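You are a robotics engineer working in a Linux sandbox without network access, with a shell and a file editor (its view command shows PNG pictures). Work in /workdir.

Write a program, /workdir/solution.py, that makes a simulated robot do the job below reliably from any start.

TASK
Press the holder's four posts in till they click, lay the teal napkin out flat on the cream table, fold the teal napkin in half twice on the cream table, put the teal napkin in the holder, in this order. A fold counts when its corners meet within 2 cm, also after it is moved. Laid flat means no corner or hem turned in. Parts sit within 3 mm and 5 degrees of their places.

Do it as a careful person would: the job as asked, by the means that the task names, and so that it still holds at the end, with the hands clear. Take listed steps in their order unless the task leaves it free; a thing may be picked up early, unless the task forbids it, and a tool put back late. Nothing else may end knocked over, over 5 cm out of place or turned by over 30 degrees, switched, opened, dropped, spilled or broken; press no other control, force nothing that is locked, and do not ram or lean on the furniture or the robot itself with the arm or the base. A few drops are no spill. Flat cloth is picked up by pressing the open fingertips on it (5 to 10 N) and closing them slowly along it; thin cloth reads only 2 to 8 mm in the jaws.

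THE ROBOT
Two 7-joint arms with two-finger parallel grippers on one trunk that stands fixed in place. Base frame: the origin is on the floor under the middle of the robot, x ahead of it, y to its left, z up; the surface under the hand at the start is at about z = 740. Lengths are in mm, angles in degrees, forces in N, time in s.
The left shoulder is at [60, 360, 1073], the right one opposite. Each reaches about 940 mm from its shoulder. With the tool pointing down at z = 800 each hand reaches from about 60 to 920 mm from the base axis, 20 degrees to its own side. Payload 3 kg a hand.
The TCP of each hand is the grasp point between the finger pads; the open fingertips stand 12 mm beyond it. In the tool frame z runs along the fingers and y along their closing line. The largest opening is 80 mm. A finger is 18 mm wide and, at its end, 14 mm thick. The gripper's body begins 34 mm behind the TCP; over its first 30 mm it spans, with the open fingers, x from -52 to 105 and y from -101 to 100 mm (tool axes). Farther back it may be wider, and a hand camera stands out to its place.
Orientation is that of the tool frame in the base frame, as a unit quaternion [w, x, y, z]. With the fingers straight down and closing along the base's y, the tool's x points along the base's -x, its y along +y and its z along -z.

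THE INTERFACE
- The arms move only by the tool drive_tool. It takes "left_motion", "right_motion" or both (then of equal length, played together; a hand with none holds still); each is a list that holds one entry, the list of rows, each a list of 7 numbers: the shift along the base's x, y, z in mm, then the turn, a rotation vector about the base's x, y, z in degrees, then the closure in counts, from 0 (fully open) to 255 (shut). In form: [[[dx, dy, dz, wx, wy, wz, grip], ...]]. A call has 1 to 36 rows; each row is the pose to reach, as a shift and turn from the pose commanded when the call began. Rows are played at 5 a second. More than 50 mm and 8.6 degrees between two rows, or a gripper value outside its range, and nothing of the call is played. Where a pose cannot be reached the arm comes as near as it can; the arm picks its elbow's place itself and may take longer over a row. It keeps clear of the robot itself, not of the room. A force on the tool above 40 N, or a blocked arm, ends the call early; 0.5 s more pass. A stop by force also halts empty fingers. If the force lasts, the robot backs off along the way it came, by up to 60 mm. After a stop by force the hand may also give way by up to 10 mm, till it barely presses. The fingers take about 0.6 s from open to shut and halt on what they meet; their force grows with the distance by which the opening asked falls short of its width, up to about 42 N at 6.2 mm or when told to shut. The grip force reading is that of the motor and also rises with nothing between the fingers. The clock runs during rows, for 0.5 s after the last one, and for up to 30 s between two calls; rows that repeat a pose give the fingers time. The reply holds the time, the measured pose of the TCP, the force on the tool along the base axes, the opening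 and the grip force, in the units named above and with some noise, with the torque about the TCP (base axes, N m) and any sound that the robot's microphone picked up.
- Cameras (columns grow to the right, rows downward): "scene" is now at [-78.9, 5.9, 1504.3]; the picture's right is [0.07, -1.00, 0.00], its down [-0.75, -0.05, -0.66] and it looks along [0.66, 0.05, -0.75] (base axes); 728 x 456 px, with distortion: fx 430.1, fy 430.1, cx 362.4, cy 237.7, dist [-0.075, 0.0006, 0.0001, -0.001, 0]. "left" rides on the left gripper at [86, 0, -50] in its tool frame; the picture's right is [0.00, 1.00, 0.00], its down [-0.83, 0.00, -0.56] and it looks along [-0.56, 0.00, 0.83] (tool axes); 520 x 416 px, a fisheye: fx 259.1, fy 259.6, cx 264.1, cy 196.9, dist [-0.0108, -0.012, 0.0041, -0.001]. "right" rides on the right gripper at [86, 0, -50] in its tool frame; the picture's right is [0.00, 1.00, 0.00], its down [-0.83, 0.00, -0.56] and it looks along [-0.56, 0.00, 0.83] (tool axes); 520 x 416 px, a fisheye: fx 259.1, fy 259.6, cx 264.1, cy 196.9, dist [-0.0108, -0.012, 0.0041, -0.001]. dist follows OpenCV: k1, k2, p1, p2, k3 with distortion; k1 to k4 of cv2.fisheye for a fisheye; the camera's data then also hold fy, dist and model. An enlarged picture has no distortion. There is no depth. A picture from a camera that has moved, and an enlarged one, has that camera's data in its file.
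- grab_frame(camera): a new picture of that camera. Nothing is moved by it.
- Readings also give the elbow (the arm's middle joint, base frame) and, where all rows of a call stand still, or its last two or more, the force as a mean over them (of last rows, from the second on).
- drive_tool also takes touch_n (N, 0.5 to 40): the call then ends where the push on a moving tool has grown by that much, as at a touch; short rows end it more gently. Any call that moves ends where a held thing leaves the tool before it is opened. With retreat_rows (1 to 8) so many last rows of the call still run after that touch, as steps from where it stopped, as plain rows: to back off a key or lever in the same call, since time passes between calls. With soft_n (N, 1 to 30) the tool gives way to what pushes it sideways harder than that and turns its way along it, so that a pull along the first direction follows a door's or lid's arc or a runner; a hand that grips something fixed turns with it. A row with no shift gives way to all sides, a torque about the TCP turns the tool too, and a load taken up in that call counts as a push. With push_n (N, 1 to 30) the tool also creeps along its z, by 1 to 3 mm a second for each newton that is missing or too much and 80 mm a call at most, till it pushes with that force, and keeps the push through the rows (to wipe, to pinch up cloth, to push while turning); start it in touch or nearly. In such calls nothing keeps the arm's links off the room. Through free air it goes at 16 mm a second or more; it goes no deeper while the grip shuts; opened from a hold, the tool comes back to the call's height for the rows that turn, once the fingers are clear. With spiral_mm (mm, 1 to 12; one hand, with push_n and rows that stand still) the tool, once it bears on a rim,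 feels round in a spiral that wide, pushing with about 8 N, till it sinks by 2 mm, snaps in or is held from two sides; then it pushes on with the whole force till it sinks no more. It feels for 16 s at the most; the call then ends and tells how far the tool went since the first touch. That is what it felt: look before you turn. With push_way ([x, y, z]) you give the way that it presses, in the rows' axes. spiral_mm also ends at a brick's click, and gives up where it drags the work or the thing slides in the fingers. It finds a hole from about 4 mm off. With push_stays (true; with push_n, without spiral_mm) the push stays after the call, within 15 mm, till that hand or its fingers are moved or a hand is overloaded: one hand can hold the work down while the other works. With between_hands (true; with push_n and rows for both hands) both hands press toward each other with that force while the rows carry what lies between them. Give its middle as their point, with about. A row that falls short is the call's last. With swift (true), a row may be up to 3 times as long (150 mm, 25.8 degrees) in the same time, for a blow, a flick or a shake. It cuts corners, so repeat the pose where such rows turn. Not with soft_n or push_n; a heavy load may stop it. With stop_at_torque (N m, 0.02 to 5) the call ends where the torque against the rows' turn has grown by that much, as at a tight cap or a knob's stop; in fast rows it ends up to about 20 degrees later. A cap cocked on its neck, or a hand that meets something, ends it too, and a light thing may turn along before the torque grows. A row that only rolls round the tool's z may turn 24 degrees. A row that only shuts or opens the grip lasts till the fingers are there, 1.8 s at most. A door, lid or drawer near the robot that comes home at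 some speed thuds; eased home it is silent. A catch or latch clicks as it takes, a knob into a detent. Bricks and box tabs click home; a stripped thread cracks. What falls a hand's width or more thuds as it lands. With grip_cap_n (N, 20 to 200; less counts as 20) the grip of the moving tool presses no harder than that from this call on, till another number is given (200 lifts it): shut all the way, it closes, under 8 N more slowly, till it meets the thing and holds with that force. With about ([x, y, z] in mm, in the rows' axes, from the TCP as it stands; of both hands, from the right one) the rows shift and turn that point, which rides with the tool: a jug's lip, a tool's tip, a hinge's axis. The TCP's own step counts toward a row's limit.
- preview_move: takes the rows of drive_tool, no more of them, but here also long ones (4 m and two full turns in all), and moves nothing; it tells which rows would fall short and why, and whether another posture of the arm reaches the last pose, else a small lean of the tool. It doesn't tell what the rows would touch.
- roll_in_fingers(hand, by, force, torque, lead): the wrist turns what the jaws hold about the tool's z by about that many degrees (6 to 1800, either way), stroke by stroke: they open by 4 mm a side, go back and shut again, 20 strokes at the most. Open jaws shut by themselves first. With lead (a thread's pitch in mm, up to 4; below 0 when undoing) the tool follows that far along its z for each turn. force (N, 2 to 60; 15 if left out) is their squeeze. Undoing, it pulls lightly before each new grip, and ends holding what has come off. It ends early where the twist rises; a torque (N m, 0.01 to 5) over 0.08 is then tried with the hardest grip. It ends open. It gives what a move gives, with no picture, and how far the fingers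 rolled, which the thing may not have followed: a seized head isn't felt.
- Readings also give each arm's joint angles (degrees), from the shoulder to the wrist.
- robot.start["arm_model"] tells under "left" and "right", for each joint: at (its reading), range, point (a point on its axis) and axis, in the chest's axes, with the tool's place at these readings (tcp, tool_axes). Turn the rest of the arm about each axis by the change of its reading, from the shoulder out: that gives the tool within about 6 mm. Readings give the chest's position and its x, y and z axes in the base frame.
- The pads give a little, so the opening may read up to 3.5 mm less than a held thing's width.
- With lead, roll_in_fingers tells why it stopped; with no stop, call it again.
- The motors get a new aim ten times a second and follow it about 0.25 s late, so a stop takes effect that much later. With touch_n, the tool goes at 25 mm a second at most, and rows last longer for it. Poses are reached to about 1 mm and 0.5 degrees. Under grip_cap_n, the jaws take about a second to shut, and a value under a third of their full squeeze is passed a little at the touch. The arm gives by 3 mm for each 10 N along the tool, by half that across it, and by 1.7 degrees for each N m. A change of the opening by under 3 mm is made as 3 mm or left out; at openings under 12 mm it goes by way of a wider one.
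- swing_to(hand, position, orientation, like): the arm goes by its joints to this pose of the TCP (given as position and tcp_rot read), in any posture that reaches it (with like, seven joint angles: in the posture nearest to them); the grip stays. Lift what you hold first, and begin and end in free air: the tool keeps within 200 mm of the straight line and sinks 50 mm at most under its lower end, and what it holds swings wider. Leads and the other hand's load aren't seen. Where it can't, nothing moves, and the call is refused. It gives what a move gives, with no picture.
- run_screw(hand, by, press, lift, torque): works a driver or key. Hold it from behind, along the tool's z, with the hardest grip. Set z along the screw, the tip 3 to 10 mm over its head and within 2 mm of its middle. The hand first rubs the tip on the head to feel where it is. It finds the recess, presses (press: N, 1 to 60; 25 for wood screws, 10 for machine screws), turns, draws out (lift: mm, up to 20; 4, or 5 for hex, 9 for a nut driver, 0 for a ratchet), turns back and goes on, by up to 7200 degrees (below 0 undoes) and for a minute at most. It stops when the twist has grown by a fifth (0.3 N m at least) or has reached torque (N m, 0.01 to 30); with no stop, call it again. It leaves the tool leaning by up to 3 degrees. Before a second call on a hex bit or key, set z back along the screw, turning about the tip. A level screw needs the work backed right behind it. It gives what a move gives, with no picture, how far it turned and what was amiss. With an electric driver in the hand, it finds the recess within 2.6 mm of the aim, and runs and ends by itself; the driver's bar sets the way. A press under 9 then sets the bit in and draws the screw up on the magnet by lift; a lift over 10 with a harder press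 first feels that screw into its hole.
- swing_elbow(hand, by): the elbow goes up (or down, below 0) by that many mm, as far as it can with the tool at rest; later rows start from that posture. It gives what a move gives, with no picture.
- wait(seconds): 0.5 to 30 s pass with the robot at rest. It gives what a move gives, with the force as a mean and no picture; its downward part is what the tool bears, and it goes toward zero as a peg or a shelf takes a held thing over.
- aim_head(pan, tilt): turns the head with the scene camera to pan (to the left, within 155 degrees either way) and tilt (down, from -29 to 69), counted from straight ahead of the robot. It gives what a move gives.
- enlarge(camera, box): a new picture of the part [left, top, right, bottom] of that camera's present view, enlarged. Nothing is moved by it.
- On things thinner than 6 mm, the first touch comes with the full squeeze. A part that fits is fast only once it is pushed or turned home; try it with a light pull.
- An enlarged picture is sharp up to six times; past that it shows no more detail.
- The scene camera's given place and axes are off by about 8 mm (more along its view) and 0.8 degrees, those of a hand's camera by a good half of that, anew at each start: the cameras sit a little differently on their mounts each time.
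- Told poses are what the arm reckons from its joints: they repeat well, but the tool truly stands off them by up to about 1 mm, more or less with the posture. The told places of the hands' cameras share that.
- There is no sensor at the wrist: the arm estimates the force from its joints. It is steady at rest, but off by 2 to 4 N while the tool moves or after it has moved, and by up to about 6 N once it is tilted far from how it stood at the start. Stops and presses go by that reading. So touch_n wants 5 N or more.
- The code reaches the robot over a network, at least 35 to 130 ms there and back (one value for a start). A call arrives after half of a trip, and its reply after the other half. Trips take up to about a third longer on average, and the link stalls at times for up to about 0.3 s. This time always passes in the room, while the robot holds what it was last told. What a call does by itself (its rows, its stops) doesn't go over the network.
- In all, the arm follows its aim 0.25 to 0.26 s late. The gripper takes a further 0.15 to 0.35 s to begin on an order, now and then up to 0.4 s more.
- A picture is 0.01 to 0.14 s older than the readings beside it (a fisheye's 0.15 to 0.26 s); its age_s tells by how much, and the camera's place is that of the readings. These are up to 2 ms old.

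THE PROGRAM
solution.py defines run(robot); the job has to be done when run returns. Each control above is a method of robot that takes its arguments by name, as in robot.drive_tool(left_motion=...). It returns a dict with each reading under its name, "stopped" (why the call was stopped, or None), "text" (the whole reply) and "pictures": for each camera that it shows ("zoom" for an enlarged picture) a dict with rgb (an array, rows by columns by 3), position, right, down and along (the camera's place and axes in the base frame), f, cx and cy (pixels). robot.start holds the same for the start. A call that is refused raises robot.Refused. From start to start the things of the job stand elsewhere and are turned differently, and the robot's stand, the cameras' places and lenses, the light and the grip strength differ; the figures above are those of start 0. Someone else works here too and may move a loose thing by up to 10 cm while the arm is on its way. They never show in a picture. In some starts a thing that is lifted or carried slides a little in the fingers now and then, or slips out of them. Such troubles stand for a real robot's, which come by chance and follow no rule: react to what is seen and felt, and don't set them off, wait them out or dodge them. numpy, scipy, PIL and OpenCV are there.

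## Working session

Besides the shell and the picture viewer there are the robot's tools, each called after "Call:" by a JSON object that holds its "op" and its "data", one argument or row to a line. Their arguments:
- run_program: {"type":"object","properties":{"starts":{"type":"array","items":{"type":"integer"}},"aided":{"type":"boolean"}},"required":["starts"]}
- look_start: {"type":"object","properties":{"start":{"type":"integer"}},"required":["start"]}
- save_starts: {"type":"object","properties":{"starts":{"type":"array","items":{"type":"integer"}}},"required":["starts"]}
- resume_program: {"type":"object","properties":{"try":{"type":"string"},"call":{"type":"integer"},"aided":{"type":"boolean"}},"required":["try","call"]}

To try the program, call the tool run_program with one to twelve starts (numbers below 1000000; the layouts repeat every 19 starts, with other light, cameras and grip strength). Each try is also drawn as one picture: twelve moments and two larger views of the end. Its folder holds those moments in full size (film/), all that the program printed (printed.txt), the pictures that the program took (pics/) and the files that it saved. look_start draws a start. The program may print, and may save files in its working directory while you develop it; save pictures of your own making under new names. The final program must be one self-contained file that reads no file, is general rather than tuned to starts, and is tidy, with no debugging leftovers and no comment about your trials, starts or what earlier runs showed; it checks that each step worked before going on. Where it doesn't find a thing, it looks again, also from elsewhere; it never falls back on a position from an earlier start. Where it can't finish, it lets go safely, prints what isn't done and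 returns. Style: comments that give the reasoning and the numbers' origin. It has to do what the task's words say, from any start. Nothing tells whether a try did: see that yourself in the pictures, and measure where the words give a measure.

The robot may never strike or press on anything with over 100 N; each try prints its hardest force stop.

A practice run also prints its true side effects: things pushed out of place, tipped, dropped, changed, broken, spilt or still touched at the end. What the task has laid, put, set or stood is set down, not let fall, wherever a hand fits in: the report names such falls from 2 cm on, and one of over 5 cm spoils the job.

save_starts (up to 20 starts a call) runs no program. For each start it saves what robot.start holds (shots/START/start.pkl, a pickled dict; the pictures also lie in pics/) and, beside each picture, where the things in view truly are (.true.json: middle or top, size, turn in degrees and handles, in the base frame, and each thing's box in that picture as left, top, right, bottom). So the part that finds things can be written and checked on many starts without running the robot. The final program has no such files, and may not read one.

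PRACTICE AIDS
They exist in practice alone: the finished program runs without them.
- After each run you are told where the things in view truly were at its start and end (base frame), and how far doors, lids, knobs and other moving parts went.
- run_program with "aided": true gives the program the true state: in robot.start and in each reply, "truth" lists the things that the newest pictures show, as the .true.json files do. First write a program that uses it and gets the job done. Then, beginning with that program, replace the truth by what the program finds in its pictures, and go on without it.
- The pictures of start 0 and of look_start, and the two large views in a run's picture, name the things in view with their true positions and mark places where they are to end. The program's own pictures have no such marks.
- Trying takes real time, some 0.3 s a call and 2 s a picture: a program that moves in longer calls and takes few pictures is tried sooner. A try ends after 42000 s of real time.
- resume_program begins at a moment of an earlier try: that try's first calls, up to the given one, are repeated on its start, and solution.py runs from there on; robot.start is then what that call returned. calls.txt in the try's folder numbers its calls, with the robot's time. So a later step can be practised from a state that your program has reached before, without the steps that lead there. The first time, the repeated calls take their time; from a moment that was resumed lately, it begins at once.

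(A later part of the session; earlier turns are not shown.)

View /workdir/v/a.png

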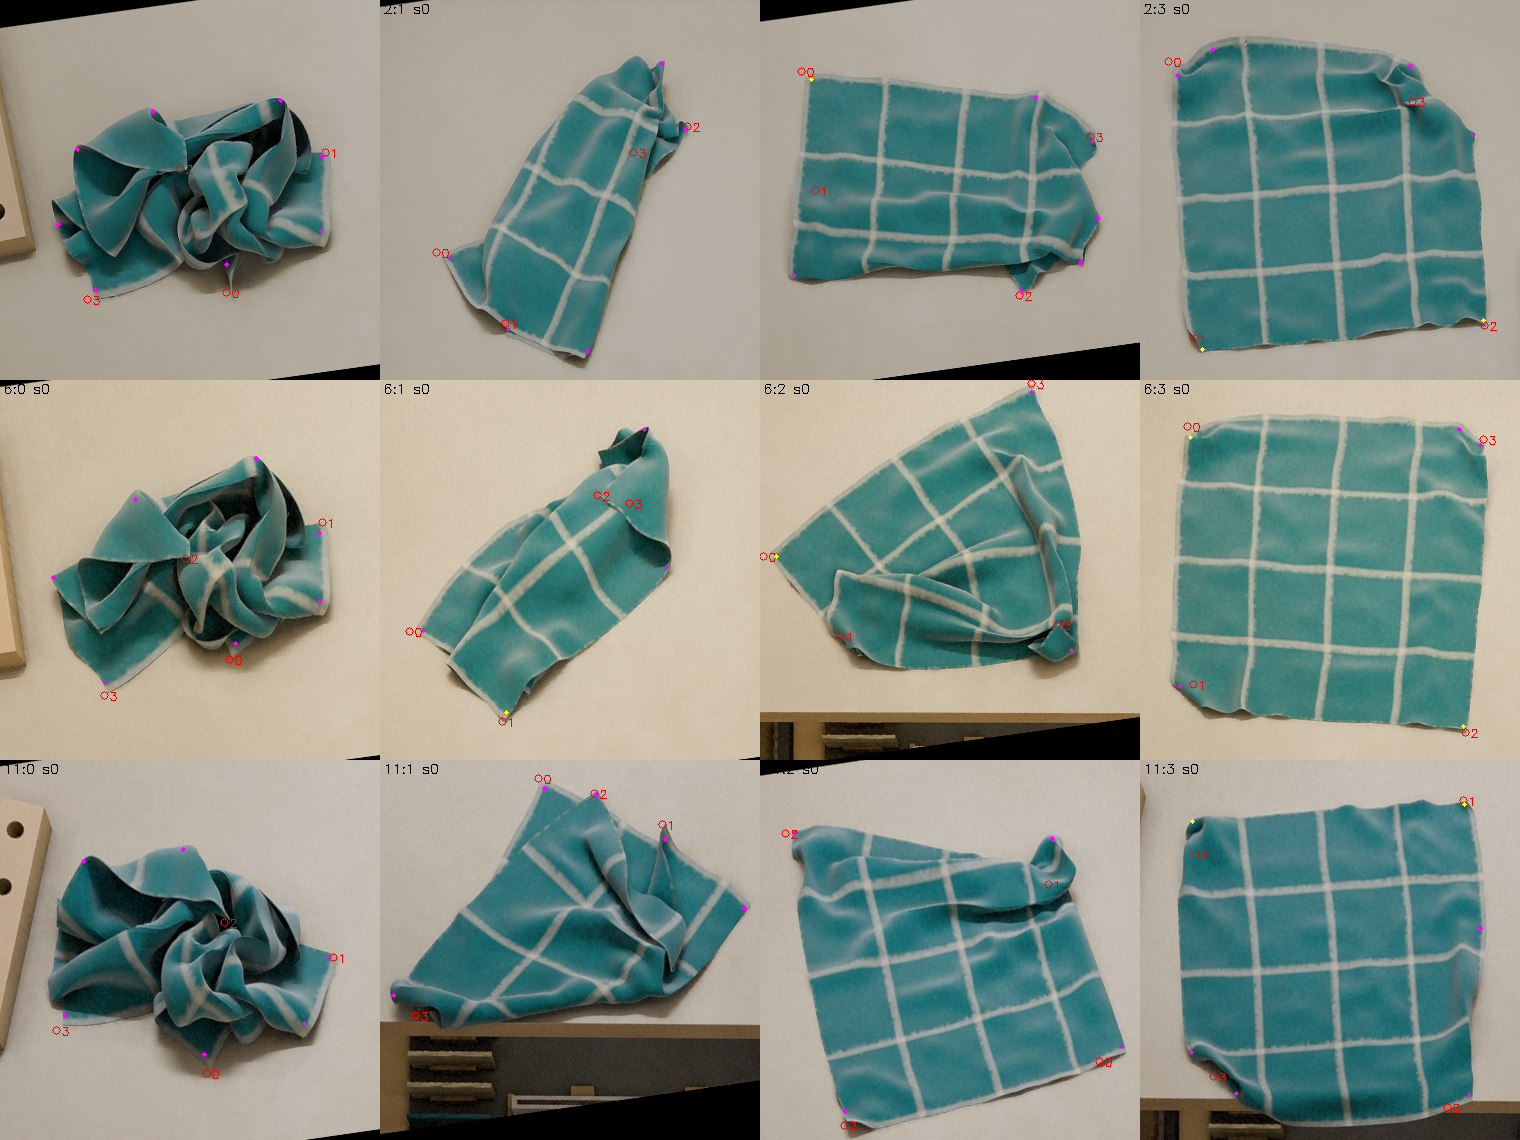

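```bash
cd /workdir && cat > /tmp/at.py <<'EOF'
import sys,re
# call numbers of the looks with a tag
run,tag=sys.argv[1:3]
calls=[l for l in open(f'/workdir/runs/{run}/calls.txt')]
en=[l for l in calls if 'enlarge' in l]
for l in open(f'/workdir/runs/{run}/log.txt'):
    if l.startswith('SEE '+tag):
        t=float(l.split()[-1]); c=min(en,key=lambda c:abs(float(re.findall(r'[\d.]+',c)[1])-t)); print(c.strip()[:40],'|',re.search(r'open.*diag \d+ \d+',l).group(0))
EOF
head -3 runs/052_start0/calls.txt | cut -c1-150; python /tmp/at.py 052_start0 fold_; python /tmp/at.py 052_start17 fold_ | head -3; cat src/z18.py
```

```text
1 1.7 s swing_to
2 4.4 s swing_to
3 5.5 s aim_head
565 924.2 s enlarge | open 0.49 top 765 hems 373 13 376 18 diag 385 364
787 1354.0 s enlarge | open 0.5 top 771 hems 377 27 371 40 diag 384 367
850 1471.5 s enlarge | open 0.26 top 766 hems 41 44 7 9 diag 3 47
1192 2131.0 s enlarge | open 0.5 top 759 hems 370 17 376 18 diag 381 366
1213 2171.5 s enlarge | open 0.26 top 760 hems 12 20 3 25 diag 24 19
1389 2509.4 s enlarge | open 0.49 top 765 hems 19 372 25 370 diag 389 353
1613 2944.6 s enlarge | open 0.49 top 764 hems 14 373 20 370 diag 384 359
503 881.6 s enlarge | open 0.54 top 755 hems 373 32 369 36 diag 378 366
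906 1665.8 s enlarge | open 0.51 top 767 hems 378 11 368 24 diag 388 358
927 1715.2 s enlarge | open 0.26 top 770 hems 29 12 9 35 diag 40 6
def run(robot):
    room=Room(robot); restore(room); rig=room.rig; n=Napkin(room); room.lane=186
    o=n.lay_flat(); log('FLAT')
```

```bash
cd /workdir && cat > src/z20.py <<'EOF'
def look(n,hand):
    n.rig.look(hand); return corners(n.rig)
def nudge(n,hand,top,low,move,depth,inset=25,jaws=0.0):
    room,rig=n.room,n.rig; C=look(n,hand); T,B=C[top,:2],C[low,:2]
    mid=C[:,:2].mean(0); o=n.o; inward=unit(-(o.side(angle_of(T-mid)-0)[0])+np.array(n.cre))
    p=T+inset*inward; pose=room.pose_at(hand,at(p,TOUCH_Z+20))
    room.travel(hand,pose,opening=jaws,rest=1); room.settle(hand,pose)
    e=B-T if move is None else np.array(move,float)
    rig.go({hand:pose.at_height(TOUCH_Z+depth)},speed=20,rest=2); F=rig.force(hand)
    rig.go({hand:pose.at_height(TOUCH_Z+depth).moved(at(e,0))},speed=15,rest=1); z=rig.pose(hand).p[2]-TOUCH_Z
    rig.go({hand:rig.pose(hand).moved(20*UP)},speed=40); rig.go({hand:rig.pose(hand).at_height(TRAVEL_Z)},rest=1)
    D=look(n,hand)
    log('N',hand,'depth',depth,'z %.1f F %.1f'%(z,F[2]),'e',e.round(),'top',(D[top]-C[top]).round(),'low',(D[low]-C[low]).round(),'gap',(D[low]-D[top])[:2].round(),'others',[(D[k]-C[k])[:2].round().tolist() for k in range(4) if k not in(top,low)])
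def run(robot):
    room=Room(robot); restore(room); rig=room.rig; n=Napkin(room); n.o=n.see('x')
    n.cre=n.o.side(-50)[0]
    C=corners(rig); pairs={}
    for top in (0,1):
        low=min((2,3),key=lambda k:dist(C[k],C[top])); pairs['left' if C[top,1]>C[:,1].mean() else 'right']=(top,low)
    for hand in HANDS:
        room.park([OTHER[hand]]); room.travel(hand,room.pose_at(hand,at(C[pairs[hand][0]],TRAVEL_Z)),rest=1)
        for depth in (3.0,1.5,0.0):
            nudge(n,hand,*pairs[hand],None,depth)
        a=left_of(n.cre)
        for depth,move in ((1.5,12*a),(1.5,-12*a),(1.5,12*n.cre),(1.5,-12*n.cre)):
            nudge(n,hand,*pairs[hand],move,depth)
        n.see('x')
EOF
python src/build.py z20.py state=052_start0
```

```text
2321 lines
```

Call:
{"op": "resume_program", "data": {
  "try": "052_start0",
  "call": 565,
  "aided": true
}}

```text
start 0: the program ran to its end; ended at 1084 s after 135 calls; force stops 0; side effects: none; picture: runs/053_start0/film.png
truly, at the start (base frame, mm): napkin holder middle [604.0, -82.0, 749.0], turned -96.0 degrees; beech post middle [518.0, 465.0, 778.0], turned -97.0 degrees; beech post middle [568.0, 459.0, 778.0], turned -97.0 degrees; beech post middle [617.0, 452.0, 778.0], turned -97.0 degrees; beech post middle [667.0, 446.0, 778.0], turned -97.0 degrees; teal napkin middle [692.0, 213.0, 761.0], its own corners [[635.0, 243.0, 756.0], [653.0, 93.0, 747.0], [706.0, 264.0, 787.0], [718.0, 358.0, 741.0]], 20% lying open; cream table top [720.0, 70.0, 740.0], turned -90.0 degrees; holder top [604.0, -82.0, 758.0], turned -96.0 degrees; drilled block middle [592.0, 456.0, 749.0], turned -97.0 degrees
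truly, at the end (base frame, mm): napkin holder middle [604.0, -283.0, 749.0], turned -90.0 degrees; beech post middle [603.0, -405.0, 779.0], turned 33.0 degrees; beech post middle [726.0, -283.0, 779.0], turned 128.0 degrees; beech post middle [482.0, -282.0, 779.0], turned 59.0 degrees; beech post middle [605.0, -161.0, 779.0], turned -112.0 degrees; teal napkin middle [563.0, 111.0, 742.0], its own corners [[629.0, 306.0, 741.0], [381.0, 30.0, 745.0], [371.0, 23.0, 741.0], [614.0, 309.0, 741.0]], 49% lying open; cream table top [720.0, 70.0, 740.0], turned -90.0 degrees; holder top [604.0, -283.0, 758.0], turned -90.0 degrees; drink can ring pull middle [653.0, -573.0, 1024.0], turned to -0.0 degrees (shut 0.0, open 100.0); drink can middle [648.0, -570.0, 968.0], turned -120.0 degrees
truly, parts that move: drink can ring pull turns from 0 (shut) to 100 (open) degrees: -0 at the start, -0 to -0 on the way, -0 at the end
```

```bash
cd /workdir; grep "^N\|^SEE" runs/053_start0/log.txt | sed 's/\. / /g; s/\.\]/]/g; s/\.0\b//g; s/  */ /g' | cut -c1-170
```

```text
SEE x [591 110 40] 376 186 fill 0.897 cell 0 area 63 C 3 | open 0.49 top 765 hems 373 13 376 18 diag 385 364 z [741 745 741 741] t 924
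N left depth 3 z 2.7 F 2.3 e [-17 6] top [-10 2 2] low [-8 1 0] gap [-15 5] others [[0, 0], [0, 0]]
N left depth 1.5 z 2 F 6.9 e [-15 5] top [-16 5 0] low [-16 4 0] gap [-15 4] others [[0, 0], [0, 0]]
N left depth 0 z 2 F 6.7 e [-15 4] top [-16 5 -2] low [-15 4 0] gap [-14 3] others [[-1, -4], [-1, -5]]
N left depth 1.5 z 2.3 F 2.7 e [9 8] top [10 6 0] low [9 7 0] gap [-15 4] others [[-1, -3], [0, -2]]
N left depth 1.5 z 2.2 F 5.5 e [-9 -8] top [-4 -2 1] low [-3 -3 0] gap [-14 3] others [[0, 0], [0, 0]]
N left depth 1.5 z 2.2 F 4.2 e [ 8 -9] top [ 8 -4 -1] low [ 8 -3 0] gap [-14 4] others [[0, 1], [0, 0]]
N left depth 1.5 z 2 F 7.2 e [-8 9] top [-8 10 0] low [-9 9 0] gap [-15 3] others [[0, -2], [0, -2]]
SEE x [586 118 48] 370 186 fill 0.914 cell 0 area 63 C 3 | open 0.49 top 764 hems 369 13 373 15 diag 381 361 z [741 745 741 741] t 1005
N right depth 3 z 3.3 F 0.1 e [-9 -8] top [ 0 -1 0] low [0 0 0] gap [-9 -7] others [[0, 0], [0, 0]]
N right depth 1.5 z 2.1 F 1.5 e [-9 -7] top [-9 -7 1] low [-9 -8 0] gap [-9 -8] others [[-6, -3], [-6, -3]]
N right depth 0 z 2.1 F 3 e [-9 -8] top [-7 -7 -1] low [-7 -7 0] gap [-9 -8] others [[-11, -5], [-10, -4]]
N right depth 1.5 z 2 F 0.5 e [9 8] top [ 5 5 -2] low [5 5 0] gap [-9 -8] others [[0, 0], [0, 0]]
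N right depth 1.5 z 2.1 F 3.5 e [-9 -8] top [-9 -7 2] low [-9 -7 0] gap [-9 -8] others [[-4, -1], [-4, -2]]
N right depth 1.5 z 2.3 F 2.4 e [ 8 -9] top [ 7 -10 0] low [ 6 -9 0] gap [-10 -7] others [[-3, -1], [-4, -1]]
N right depth 1.5 z 2.2 F 2.2 e [-8 9] top [-7 10 0] low [-7 10 0] gap [-10 -7] others [[0, 0], [0, 0]]
SEE x [564 106 50] 372 186 fill 0.92 cell 0 area 63 C 3 | open 0.49 top 764 hems 371 13 375 15 diag 383 364 z [741 745 741 741] t 1083
```

```bash
cd /workdir && for d in 020_start9 052_start0 052_start17 052_start6; do echo == $d; grep -A12 "^ move hem" runs/$d/log.txt | grep "^  hang\|^SEE s0 " | sed 's/.*hang \([0-9]*\).*hems/hang \1/; s/^SEE.*open/laid/; s/top [0-9]* hems//; s/ t [0-9]*$//' | awk '{printf "%s%s",$0,(/laid/?"\n":" | ")}' | cut -c1-150 | head -7; done; grep -h "^SEE" runs/033_start9/log.txt | cut -c1-200 | head -3; grep -h "SEE s0 \|SEE s1" runs/043_start*/log.txt | grep -B1 "SEE s1 " | sed 's/.*open//'
```

```text
== 020_start9
== 052_start0
hang 270 356 289 280 294 diag 435 424 z [ 790  792 1078 1080] | laid 0.98  369 367 343 365 diag 519 503 z [741 742 741 741]
hang 281 302 292 352 292 diag 448 427 z [1080 1078  790  790] | laid 0.98  359 363 370 368 diag 518 514 z [741 741 741 742]
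hang 224 266 243 297 230 diag 348 383 z [1078  814  807 1097] | laid 0.79  363 240 357 257 diag 437 438 z [741 742 742 742]
hang 283 358 303 290 314 diag 453 439 z [ 770  777 1079 1081] | laid 0.98  368 367 357 369 diag 523 511 z [741 742 741 743]
hang 284 296 295 309 338 diag 441 433 z [ 783 1075 1081  773] | laid 0.98  374 351 370 370 diag 524 512 z [741 741 741 750]
hang 283 295 283 292 356 diag 439 425 z [ 785 1076 1078  788] | laid 0.97  368 362 364 367 diag 520 513 z [741 741 741 744]
== 052_start17
hang 282 299 289 336 287 diag 431 425 z [1080 1077  790  794] | laid 0.96  358 369 364 367 diag 521 510 z [741 741 741 748]
hang 281 303 283 349 282 diag 439 422 z [1081 1076  795  800] | laid 0.98  358 364 360 363 diag 515 507 z [741 742 744 748]
hang 281 303 328 358 320 diag 468 457 z [1085 1090  768  767] | laid 0.86  342 275 366 283 diag 460 441 z [742 744 741 741]
hang 282 352 293 293 293 diag 434 435 z [ 795  792 1084 1085] | laid 0.97  374 367 342 354 diag 523 492 z [741 741 741 741]
hang 271 299 284 290 342 diag 437 420 z [ 786 1081 1079  791] | laid 0.96  356 340 368 360 diag 514 493 z [749 741 741 750]
hang 284 350 294 342 351 diag 477 467 z [ 748 1094 1093  756] | laid 0.87  292 317 279 367 diag 461 428 z [746 745 743 741]
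hang 282 298 329 298 300 diag 455 411 z [1083  788  786 1077] | laid 0.98  371 376 372 351 diag 523 516 z [741 741 741 741]
== 052_start6
hang 283 326 324 352 291 diag 482 432 z [1103  779  755 1102] | laid 0.85  253 338 277 341 diag 458 402 z [749 746 741 742]
hang 284 265 333 272 304 diag 444 385 z [1083  822  814 1082] | laid 0.97  340 350 360 362 diag 514 483 z [741 757 742 741]
hang 283 312 349 323 305 diag 473 436 z [1093  788  770 1088] | laid 0.84  268 351 261 344 diag 465 406 z [741 741 751 741]
hang 270 323 322 355 279 diag 471 433 z [1104  783  752 1102] | laid 0.84  238 354 275 319 diag 439 406 z [742 754 741 742]
hang 287 273 338 282 301 diag 441 401 z [1086  816  806 1085] | laid 0.97  355 360 350 360 diag 517 490 z [741 756 741 741]
hang 281 351 328 296 334 diag 473 450 z [ 758  767 1087 1086] | laid 0.86  368 286 330 279 diag 458 439 z [741 741 743 742]
hang 284 299 298 342 286 diag 438 427 z [1083 1088  791  800] | laid 0.97  356 357 375 368 diag 524 506 z [743 741 741 741]
SEE fold1 (array([573.7,  72.8,  44. ]), 376, 196, np.float64(0.938), [C[643 254], C[383  10], C[ 512 -113], C[764 130]]) [([[641, 273, 745], [378, 15, 744], [375, 12, 743], [642, 270, 742]], 0.51, 75
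SEE fold2 (array([600.9, 122.8, -85.3]), 223, 221, np.float64(0.802), [C[693 236], t[512 217], t[495 121], t[521  52], t[572  13], t[709  66]]) [([[521, 223, 741], [505, 228, 744], [481, 131, 752], [4
 0.97 top 753 hems 361 362 350 355 diag 521 488 z [741 741 741 741] t 806
 0.5 top 755 hems 32 375 29 358 diag 386 347 z [747 741 741 745] t 869
--
 0.98 top 751 hems 368 371 361 367 diag 519 518 z [741 743 741 741] t 548
 0.49 top 767 hems 23 373 7 374 diag 381 367 z [741 741 748 747] t 607
--
 0.99 top 751 hems 369 360 365 369 diag 518 517 z [741 741 741 747] t 608
 0.5 top 765 hems 19 373 10 373 diag 383 363 z [749 743 741 741] t 676
--
 0.99 top 752 hems 356 340 366 373 diag 523 491 z [743 741 741 742] t 803
 0.52 top 757 hems 40 355 17 374 diag 363 367 z [741 742 748 742] t 869
```

```bash
cd /workdir && ls runs/033_start9 bak; for r in 024 025 026 027 028 029 030 031 032 033 034 035 036 037 038 039 040 041 042; do python - <<EOF
import pickle,numpy as np,glob
for f in glob.glob('runs/${r}_*/seen.pkl'):
    out=[]
    for d in pickle.load(open(f,'rb')):
        if d['camera']=='scene' and d['truth']:
            C=np.array(d['truth']['own_corners']); n=np.linalg.norm
            out.append(d['tag']+':'+'/'.join(str(round(n(C[i]-C[(i+1)%4]))) for i in range(4)))
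    print('$r',*out)
EOF
done | cut -c1-260; sed -n 1,14p runs/033_start9/log.txt | cut -c1-220
```

```text
bak:
c5
c6

runs/033_start9:
calls.txt
film
film.png
log.txt
pics
printed.txt
seen.pkl
solution.py
state.pkl
024 flat:348/366/373/368 fold1:369/28/348/12
025 fold2:111/22/89/57
026 fold2:258/27/156/148
030 flat:348/366/373/368 fold1:360/24/365/42 fold2:26/46/20/24
031 fold1:372/29/376/13 fold2:26/38/9/62
032 flat:348/366/373/368 end:363/325/362/257
033 fold1:368/4/371/4 fold2:17/100/34/121
035 fold2:6/4/4/6
036 fold2:8/4/5/7
037 fold2:368/4/371/4
039 square:6/4/4/6 loaded:12/19/5/7
040 square:6/4/4/6 loaded:9/17/12/8 end:9/16/11/8
041 square:6/4/4/6 loaded:10/13/17/5
042 s0:146/191/75/127 s0:170/137/126/291 s0:289/373/131/346 s0:267/167/341/133 s0:297/332/330/337 s0:250/229/336/264 s0:240/206/211/196 s0:115/183/228/222 s0:160/328/179/271 s0:205/315/259/368 s0:358/354/366/364 s1:40/354/21/373 s2:43/41/27/12 redo:43/41/27/12
      stop: stopped in row 2 (right hand): the held thing left the tool; the commanded pose is now the measured one {'left': <[580.6 235.7 765. ] yaw -90 lean [0.  0.2]>, 'right': <[579.6 -64.9 765. ] yaw 90 lean [-0.3  
  pinch <[580.9 235.5 752. ] yaw -90 lean [-0. -0.]> <[578.8 -65.  752. ] yaw 90 lean [0. 0.]> z [753.8 753.8] F [6.6 7.9] w [2.0, 1.8] t 802.6
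 hang side [ 174.4 -189.  -193.3  170.9] z [774. 777. 775. 777.] [2.0, 1.8]
SEE fold1 (array([573.7,  72.8,  44. ]), 376, 196, np.float64(0.938), [C[643 254], C[383  10], C[ 512 -113], C[764 130]]) [([[641, 273, 745], [378, 15, 744], [375, 12, 743], [642, 270, 742]], 0.51, 753.0)] t 824.4
  pinch <[520.1 131.  752. ] yaw -46 lean [ 0. -0.]> <[620.2  27.5 752. ] yaw 134 lean [-0.  0.]> z [754.2 754.1] F [10.6 11.6] w [2.0, 2.5] t 841.1
 hang side [ 70.  82.   1. -24.] z [778. 777. 741. 741.] [2.0, 2.5]
SEE fold2 (array([600.9, 122.8, -85.3]), 223, 221, np.float64(0.802), [C[693 236], t[512 217], t[495 121], t[521  52], t[572  13], t[709  66]]) [([[521, 223, 741], [505, 228, 744], [481, 131, 752], [499, 104, 741]], 0.29
```

```bash
cd /workdir && ls && ls src runs | head -120 && wc -l src/*.py
```

```text
bak
pics
runs
shots
solution.py
src
start0
v
runs:
002_start1
003_start0
004_start0
005_start18
005_start5
005_start9
006_start0
006_start17
006_start18
006_start2
006_start24
006_start7
007_start0
007_start18
007_start24
007_start7
008_start7
009_start0
009_start18
009_start5
009_start7
010_start0
010_start1
010_start15
010_start16
010_start17
010_start18
010_start5
010_start7
011_start1
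011_start15
011_start17
011_start32
011_start5
011_start7
012_start32
013_start1
013_start15
013_start32
013_start7
014_start15
015_start1
015_start13
015_start15
015_start17
015_start5
015_start7
016_start0
016_start11
016_start14
016_start16
016_start2
016_start4
016_start7
016_start9
017_start0
017_start11
017_start14
017_start16
017_start4
017_start7
018_start9
019_start9
020_start9
021_start9
022_start9
023_start9
024_start9
025_start9
026_start9
027_start9
028_start9
029_start9
030_start9
031_start9
032_start9
033_start9
034_start9
035_start9
036_start9
037_start9
038_start9
039_start9
040_start9
041_start9
042_start9
043_start0
043_start1
043_start10
043_start11
043_start13
043_start2
043_start3
043_start4
043_start5
043_start6
043_start7
043_start8
044_start7
045_start7
046_start7
047_start7
048_start7
049_start7
050_start7
051_start7
052_start0
052_start1
052_start10
052_start11
052_start13
052_start17
052_start2
052_start3
052_start4
052_start5
052_start6
052_start8
053_start0
   377 src/a_core.py
   290 src/b_vision.py
    63 src/base0.py
    20 src/build.py
   305 src/c_room.py
   438 src/d_posts.py
    34 src/dev.py
   166 src/e_shape.py
   245 src/f_cloth.py
   399 src/g_napkin.py
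    19 src/h_main.py
    13 src/layouts.py
    28 src/sheet.py
    26 src/x1.py
    31 src/x2.py
     8 src/x3.py
    24 src/x4.py
     0 src/z0.py
    15 src/z1.py
    24 src/z10.py
    17 src/z11.py
     8 src/z12.py
     5 src/z13.py
     3 src/z14.py
    36 src/z15.py
    29 src/z16.py
    10 src/z17.py
     3 src/z18.py
     4 src/z19.py
    93 src/z2.py
    27 src/z20.py
    74 src/z3.py
    47 src/z4.py
    63 src/z5.py
    53 src/z6.py
    45 src/z6h.py
    55 src/z7.py
     3 src/z8.py
    19 src/z9.py
    34 src/zdev.py
  3153 total
```

```bash
cd /workdir && cat src/a_core.py
```

```text
import contextlib
import itertools
import math

import cv2
import numpy as np
from scipy import ndimage, optimize
from scipy.spatial.transform import Rotation
import time, pickle, json  # DEV
np.set_printoptions(precision=1, suppress=True, linewidth=200)  # DEV
def log(*a): open("log.txt", "a").write(" ".join(str(x) for x in a) + "\n")  # DEV

# Lengths are in mm, angles in degrees, forces in N; places are in the base frame.

# ---- The robot, from its description ----
HANDS = ("left", "right")
OTHER = {"left": "right", "right": "left"}
SIDE = {"left": 1.0, "right": -1.0}
SHOULDER = {"left": np.array([60.0, 360.0, 1073.0]), "right": np.array([60.0, -360.0, 1073.0])}
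DOWN = np.diag([-1.0, 1.0, -1.0])   # fingers down, hand camera toward the robot
UP = np.array([0.0, 0.0, 1.0])
FULL_OPEN = 80.0
TIP = 12.0                          # the fingertips stand this far beyond the TCP
FINGER = (18.0, 14.0)               # a fingertip's width and thickness
WRIST_BACK, WRIST_OFF = 207.0, 88.0  # the wrist's middle from the TCP (arm model)
UPPER_ARM, FOREARM = 327.0, 393.0   # (arm model)
ELBOW_MAX_Y = 388.0                 # the elbow bulges by 95 mm, and the wall on the left may stand at 515
ARM_MAX, ARM_MIN = 690.0, 245.0     # shoulder to wrist: 719 stretched, 225 folded, less a margin
ROLL_RANGE = {"left": (-195.0, 105.0), "right": (-105.0, 195.0)}  # last joint, less 14 degrees
MAX_ROWS = 36

TABLE_Z = 740.0


class Trouble(Exception):
    """A step has failed in a way that trying again does not mend."""


# ---- Geometry ----

def unit(v):
    v = np.asarray(v, float)
    return v / max(np.linalg.norm(v), 1e-9)


def heading(deg):
    """The level unit vector at that angle from the base's x."""
    return np.array([math.cos(math.radians(deg)), math.sin(math.radians(deg))])


def angle_of(v):
    return math.degrees(math.atan2(v[1], v[0]))


def wrap(deg, period=360.0):
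    return (deg + period / 2) % period - period / 2


def left_of(v):
    return np.array([-v[1], v[0]])


def at(xy, z):
    return np.array([xy[0], xy[1], z], float)


def dist(a, b):
    return float(np.linalg.norm(np.asarray(a, float) - np.asarray(b, float)))


def placed(points, pose):
    """Points of a thing's own plane in the base frame; its pose is (x, y, angle)."""
    u = heading(pose[2])
    return np.asarray(pose[:2]) + np.asarray(points, float) @ np.array([u, left_of(u)])


def rectangle(length, width):
    return np.array([[-1, -1], [1, -1], [1, 1], [-1, 1]]) * [length / 2, width / 2]


class Pose:
    """A tool pose: the TCP, a yaw about the vertical and a lean.

    At yaw 0 the hand camera looks along +x and the jaws close along y. The
    lean is a level vector: the fingers point that way by its length in degrees.
    Blending these numbers never winds the wrist the long way round.
    """

    def __init__(self, p, yaw=0.0, lean=(0.0, 0.0)):
        self.p, self.yaw, self.lean = np.array(p, float), float(yaw), np.array(lean, float)

    @property
    def rot(self):
        swing, turn = (cv2.Rodrigues(np.radians(v))[0] for v in ([self.lean[1], -self.lean[0], 0], [0, 0, self.yaw]))
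        return swing @ turn @ DOWN

    def moved(self, shift):
        return Pose(self.p + shift, self.yaw, self.lean)

    @property
    def tilt(self):
        return float(self.lean @ heading(self.yaw))

    def at_height(self, z):
        return Pose(at(self.p, z), self.yaw, self.lean)

    def blend(self, other, t):
        return Pose(self.p + t * (other.p - self.p), self.yaw + t * (other.yaw - self.yaw),
                    self.lean + t * (other.lean - self.lean))
    def __repr__(self): return f"<{self.p} yaw {self.yaw:.0f} lean {self.lean}>"  # DEV


def tilted(p, yaw, tilt):
    """A pose tilted about the jaws' closing line, so both fingertips stay level; above 0 the camera dips."""
    return Pose(p, yaw, tilt * heading(yaw))


def dip(tilt):
    """How far under the TCP a tilted finger's lowest edge lies."""
    return TIP * math.cos(math.radians(tilt)) + FINGER[0] / 2 * math.sin(math.radians(abs(tilt)))


def bearing(hand, p):
    """The direction from that hand's shoulder to a place."""
    return angle_of(np.asarray(p)[:2] - SHOULDER[hand][:2])


def wrist_of(hand, pose):
    z = pose.rot[:, 2]
    flange = pose.p - WRIST_BACK * z
    # The wrist's middle lies beside the tool's axis, toward the forearm, which comes from above.
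    back = SHOULDER[hand] + 150.0 * UP - flange
    return flange + WRIST_OFF * unit(back - (back @ z) * z)


def elbow_of(hand, wrist):
    """The elbow stands in the arm's upright plane; a hand drawn in sends it back and outward."""
    arm = wrist - SHOULDER[hand]
    length = np.linalg.norm(arm)
    rise = math.asin(arm[2] / length) + math.acos((UPPER_ARM ** 2 + length ** 2 - FOREARM ** 2) / (2 * UPPER_ARM * length))
    return SHOULDER[hand] + UPPER_ARM * at(math.cos(rise) * unit(arm[:2]), math.sin(rise))


def reaches(hand, pose, spare=0.0):
    """Whether the arm gets there with its last joint in range and its elbow off the wall."""
    wrist, (low, high) = wrist_of(hand, pose), ROLL_RANGE[hand]
    return (ARM_MIN + spare <= dist(wrist, SHOULDER[hand]) <= ARM_MAX - spare
            and low <= pose.yaw - bearing(hand, pose.p) <= high
            and (hand == "right" or elbow_of(hand, wrist)[1] < max(ELBOW_MAX_Y, wrist[1])))


def wrist_bend(hand, pose):
    """The angle between forearm and fingers at a pose within reach."""
    wrist = wrist_of(hand, pose)
    return math.degrees(math.acos(unit(wrist - elbow_of(hand, wrist)) @ pose.rot[:, 2]))


# ---- Cameras ----

class View:
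    """A picture with its camera's place, corrected by a mount error (turn, shift in its axes)."""

    def __init__(self, picture, error=np.zeros(6)):
        self.picture, self.rgb = picture, picture["rgb"]
        told = np.array([picture["right"], picture["down"], picture["along"]], float).T
        told = Rotation.from_matrix(told).as_matrix()
        self.axes = told @ Rotation.from_rotvec(error[:3], degrees=True).as_matrix()
        self.eye = np.asarray(picture["position"], float) + told @ error[3:]
        self.focal = np.array([picture["f"], picture.get("fy", picture["f"])])
        self.middle = np.array([picture["cx"], picture["cy"]])
        self.size = np.array(self.rgb.shape[1::-1])

    def project(self, points):
        """The pixels of points (any shape ending in 3)."""
        c = (np.asarray(points, float) - self.eye) @ self.axes
        k, model = self.picture.get("dist"), self.picture.get("model")
        if model == "fisheye":
            r = np.maximum(np.hypot(c[..., 0], c[..., 1]), 1e-9)
            t = np.arctan2(r, c[..., 2])
            bent = t * (1 + k[0] * t ** 2 + k[1] * t ** 4 + k[2] * t ** 6 + k[3] * t ** 8)
            xy = c[..., :2] * (np.where(t < 1.5, bent, 9.0) / r)[..., None]
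        else:
            xy = c[..., :2] / np.maximum(c[..., 2:], 1.0)
            if model == "radial":
                x, y = np.clip(xy[..., 0], -1.5, 1.5), np.clip(xy[..., 1], -1.5, 1.5)
                r2 = x * x + y * y
                gain = 1 + k[0] * r2 + k[1] * r2 ** 2 + k[4] * r2 ** 3
                xy = np.stack([x * gain + 2 * k[2] * x * y + k[3] * (r2 + 2 * x * x),
                               y * gain + k[2] * (r2 + 2 * y * y) + 2 * k[3] * x * y], -1)
        return xy * self.focal + self.middle

    def rays(self, pixels):
        """Unit directions in the base frame through pixels (n by 2)."""
        xy = (np.asarray(pixels, float).reshape(-1, 1, 2) - self.middle) / self.focal
        k, model = self.picture.get("dist"), self.picture.get("model")
        if model == "fisheye":
            xy = cv2.fisheye.undistortPoints(xy, np.eye(3), np.asarray(k, float))
        elif model == "radial":
            xy = cv2.undistortPoints(xy, np.eye(3), np.asarray(k, float))
        d = np.c_[xy.reshape(-1, 2), np.ones(len(xy))] @ self.axes.T
        return d / np.linalg.norm(d, axis=1, keepdims=True)

    def on_level(self, pixels, z):
        """Where the rays through pixels meet the level plane at height z (n by 2)."""
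        d = self.rays(pixels)
        return (self.eye + d * ((z - self.eye[2]) / np.minimum(d[:, 2], -1e-3))[:, None])[:, :2]

    def sample(self, points, image=None):
        """The picture's values at points (rows by columns by 3); 0 outside the picture."""
        uv = self.project(points).astype(np.float32)
        return cv2.remap(self.rgb if image is None else image, uv[..., 0], uv[..., 1], cv2.INTER_LINEAR)


class Chart:
    """A level map seen from above, with x up and y to the left, `step` mm to a cell."""

    def __init__(self, centre, half, step):
        self.step = step
        self.origin = np.asarray(centre[:2], float) + half
        self.shape = tuple(np.round(np.ones(2) * 2 * half / step).astype(int) + 1)

    def places(self, cells):
        return self.origin - np.asarray(cells, float)[..., ::-1] * self.step

    def cells(self, places):
        """(column, row) of places."""
        return ((self.origin - np.asarray(places, float)[..., :2]) / self.step)[..., ::-1]

    def grid(self, z):
        rows, cols = np.indices(self.shape)
        return np.dstack([self.places(np.dstack([cols, rows])), np.full(self.shape, float(z))])

    def mask(self, polygon):
        out = np.zeros(self.shape, np.uint8)
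        cv2.fillPoly(out, [np.round(self.cells(polygon) * 16).astype(np.int32)], 1, shift=4)
        return out > 0


# ---- The robot's calls ----

class Rig:
    """Keeps the latest readings and turns poses into rows."""

    def __init__(self, robot):
        self.robot = robot
        self.now = dict(robot.start)
        self.opening = {h: self.width(h) if self.width(h) > 16 else 0.0 for h in HANDS}
        self.mount = {c: np.zeros(6) for c in ("scene",) + HANDS}
        self.clicks = 0

    def note(self, reply):
        self.now.update(reply)
        self.clicks += "snap" in str(reply.get("heard"))
        if reply.get("heard"): log("      heard", reply["heard"], self.now["time_s"])  # DEV
        if self.now["left_elbow"][1] > 410: log("      ELBOW", self.now["left_elbow"], self.pose("left"), self.now["left_joint angles"])  # DEV
        return reply

    def width(self, hand):
        return self.now[hand + "_width"]

    def force(self, hand):
        return np.array(self.now[hand + "_wrist_force"], float)

    def rot(self, hand):
        w, x, y, z = self.now[hand + "_tcp_rot"]
        return Rotation.from_quat([x, y, z, w]).as_matrix()

    def pose(self, hand):
        rot, p = self.rot(hand), self.now[hand + "_position"]
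        z = rot[:, 2]
        lean = unit(z[:2]) * math.degrees(math.acos(np.clip(-z[2], -1, 1)))
        yaw = angle_of((Pose(p, 0.0, lean).rot @ DOWN).T @ -rot[:, 0])
        middle = bearing(hand, p) + np.mean(ROLL_RANGE[hand])
        return Pose(p, middle + wrap(yaw - middle), lean)

    @staticmethod
    def row(p0, rot0, p, rot, opening):
        turn = Rotation.from_matrix(rot @ rot0.T).as_rotvec(degrees=True)
        return [*map(float, p - p0), *map(float, turn), int(np.clip(round(255 * (1 - opening / FULL_OPEN)), 0, 255))]

    def can_follow(self, way):
        """Whether the robot's own preview finds a list of {hand: pose} within reach and clear of itself."""
        motions = {hand + "_motion": [[self.row(self.pose(hand).p, self.rot(hand), poses[hand].p, poses[hand].rot, 0)
                                       for poses in way]] for hand in way[0]}
        try:
            text = self.robot.preview_move(**motions)["text"]
        except self.robot.Refused:
            log("      preview refused")  # DEV
            return False
        if "fall short" in text: log("      preview", text.replace("\n", " | ")[:200])  # DEV
        return "fall short" not in text

    def play(self, rows, **options):
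        """Plays {hand: [(pose or None for 'stay', opening), ...]}; a stop ends it."""
        count = len(next(iter(rows.values())))
        base = {h: (self.pose(h).p, self.rot(h)) for h in rows}
        for first in range(0, count, MAX_ROWS):
            motions = {}
            for hand, steps in rows.items():
                p0, rot0 = base[hand]
                out = []
                for pose, opening in steps[first:first + MAX_ROWS]:
                    p, rot = (p0, rot0) if pose is None else (pose.p, pose.rot)
                    out.append(self.row(p0, rot0, p, rot, opening))
                base[hand], self.opening[hand] = (p, rot), opening
                motions[hand + "_motion"] = [out]
            reply = self.note(self.robot.drive_tool(**motions, **options))
            if reply["stopped"]:
                log("      stop:", reply["stopped"][:110], {h: self.pose(h) for h in rows})  # DEV
                break
        return reply

    def follow(self, ways, speed=200.0, opening=None, rest=0, **options):
        """Takes the hands through {hand: [poses]} together, starting and ending gently."""
        ways = {h: [self.pose(h)] + list(w) for h, w in ways.items()}
        legs = len(next(iter(ways.values()))) - 1
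        # Each leg's length in rows: five rows a second, at most 45 mm and 7.5 degrees a row.
        spans = [max(max(dist(w[i].p, w[i + 1].p) / min(speed / 5, 45.0),
                         math.hypot(w[i + 1].yaw - w[i].yaw, dist(w[i].lean, w[i + 1].lean)) / 7.0, 1e-3)
                     for w in ways.values()) for i in range(legs)]
        marks = np.r_[0.0, np.cumsum(spans)]
        count = math.ceil(marks[-1]) + (1 if marks[-1] > 1.5 else 0)
        steps = np.ones(count)
        steps[[0, -1]] = 0.5
        times = np.interp(np.cumsum(steps) / steps.sum() * marks[-1], marks, np.arange(legs + 1))
        rows = {}
        for hand, way in ways.items():
            gap = self.opening[hand] if opening is None else opening
            poses = [way[min(int(t), legs - 1)].blend(way[min(int(t), legs - 1) + 1], t - min(int(t), legs - 1))
                     for t in times]
            rows[hand] = [(pose, gap) for pose in poses + poses[-1:] * rest]
        return self.play(rows, **options)

    def go(self, goals, **options):
        return self.follow({h: [pose] for h, pose in goals.items()}, **options)

    def set_jaws(self, hands, opening, rows=1, rest=2, **options):
        """Takes the jaws to that opening in so many rows, with the hands at rest."""
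        return self.play({h: [(None, w) for w in np.linspace(self.opening[h], opening, rows + 1)[1:]]
                          + [(None, opening)] * rest for h in hands}, **options)

    def swing(self, hand, pose, joints):
        """Goes to a pose by the joints, to the posture nearest to those angles; by rows if that is refused."""
        x, y, z, w = map(float, Rotation.from_matrix(pose.rot).as_quat())
        try:
            self.note(self.robot.swing_to(hand=hand, position=pose.p.tolist(), orientation=[w, x, y, z],
                                          like=[float(angle) for angle in joints]))
        except self.robot.Refused:
            log("      swing refused")  # DEV
            self.go({hand: pose})

    def raise_elbow(self, hand):
        """Brings an elbow that has dodged outward back over its arm, if it can, with the tool at rest."""
        with contextlib.suppress(self.robot.Refused):
            self.note(self.robot.swing_elbow(hand=hand, by=80.0))

    def wait(self, seconds):
        return self.note(self.robot.wait(seconds=seconds))

    def look(self, camera):
        picture = self.note(self.robot.grab_frame(camera=camera))["pictures"][camera]
        return View(picture, self.mount[camera])

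    def enlarge(self, view, points):
        """The part of the head's present view that holds these points, enlarged."""
        pixels = view.project(points)
        box = np.r_[np.maximum(pixels.min(0), 0), np.minimum(pixels.max(0), view.size - 1)]
        reply = self.note(self.robot.enlarge(camera="scene", box=[int(v) for v in box]))
        return View(reply["pictures"]["zoom"], self.mount["scene"])
# DEV<


def devtruth(rig, name):
    t = rig.now.get("truth") or []
    t = t["things"] if isinstance(t, dict) else t
    return [(x.get("centre"), x.get("tilt"), x.get("yaw")) if "own_corners" not in x else (np.array(x["own_corners"]).astype(int).tolist(), x["lies_open"], x["top_z"]) for x in t if x["name"] == name]
# DEV>
```

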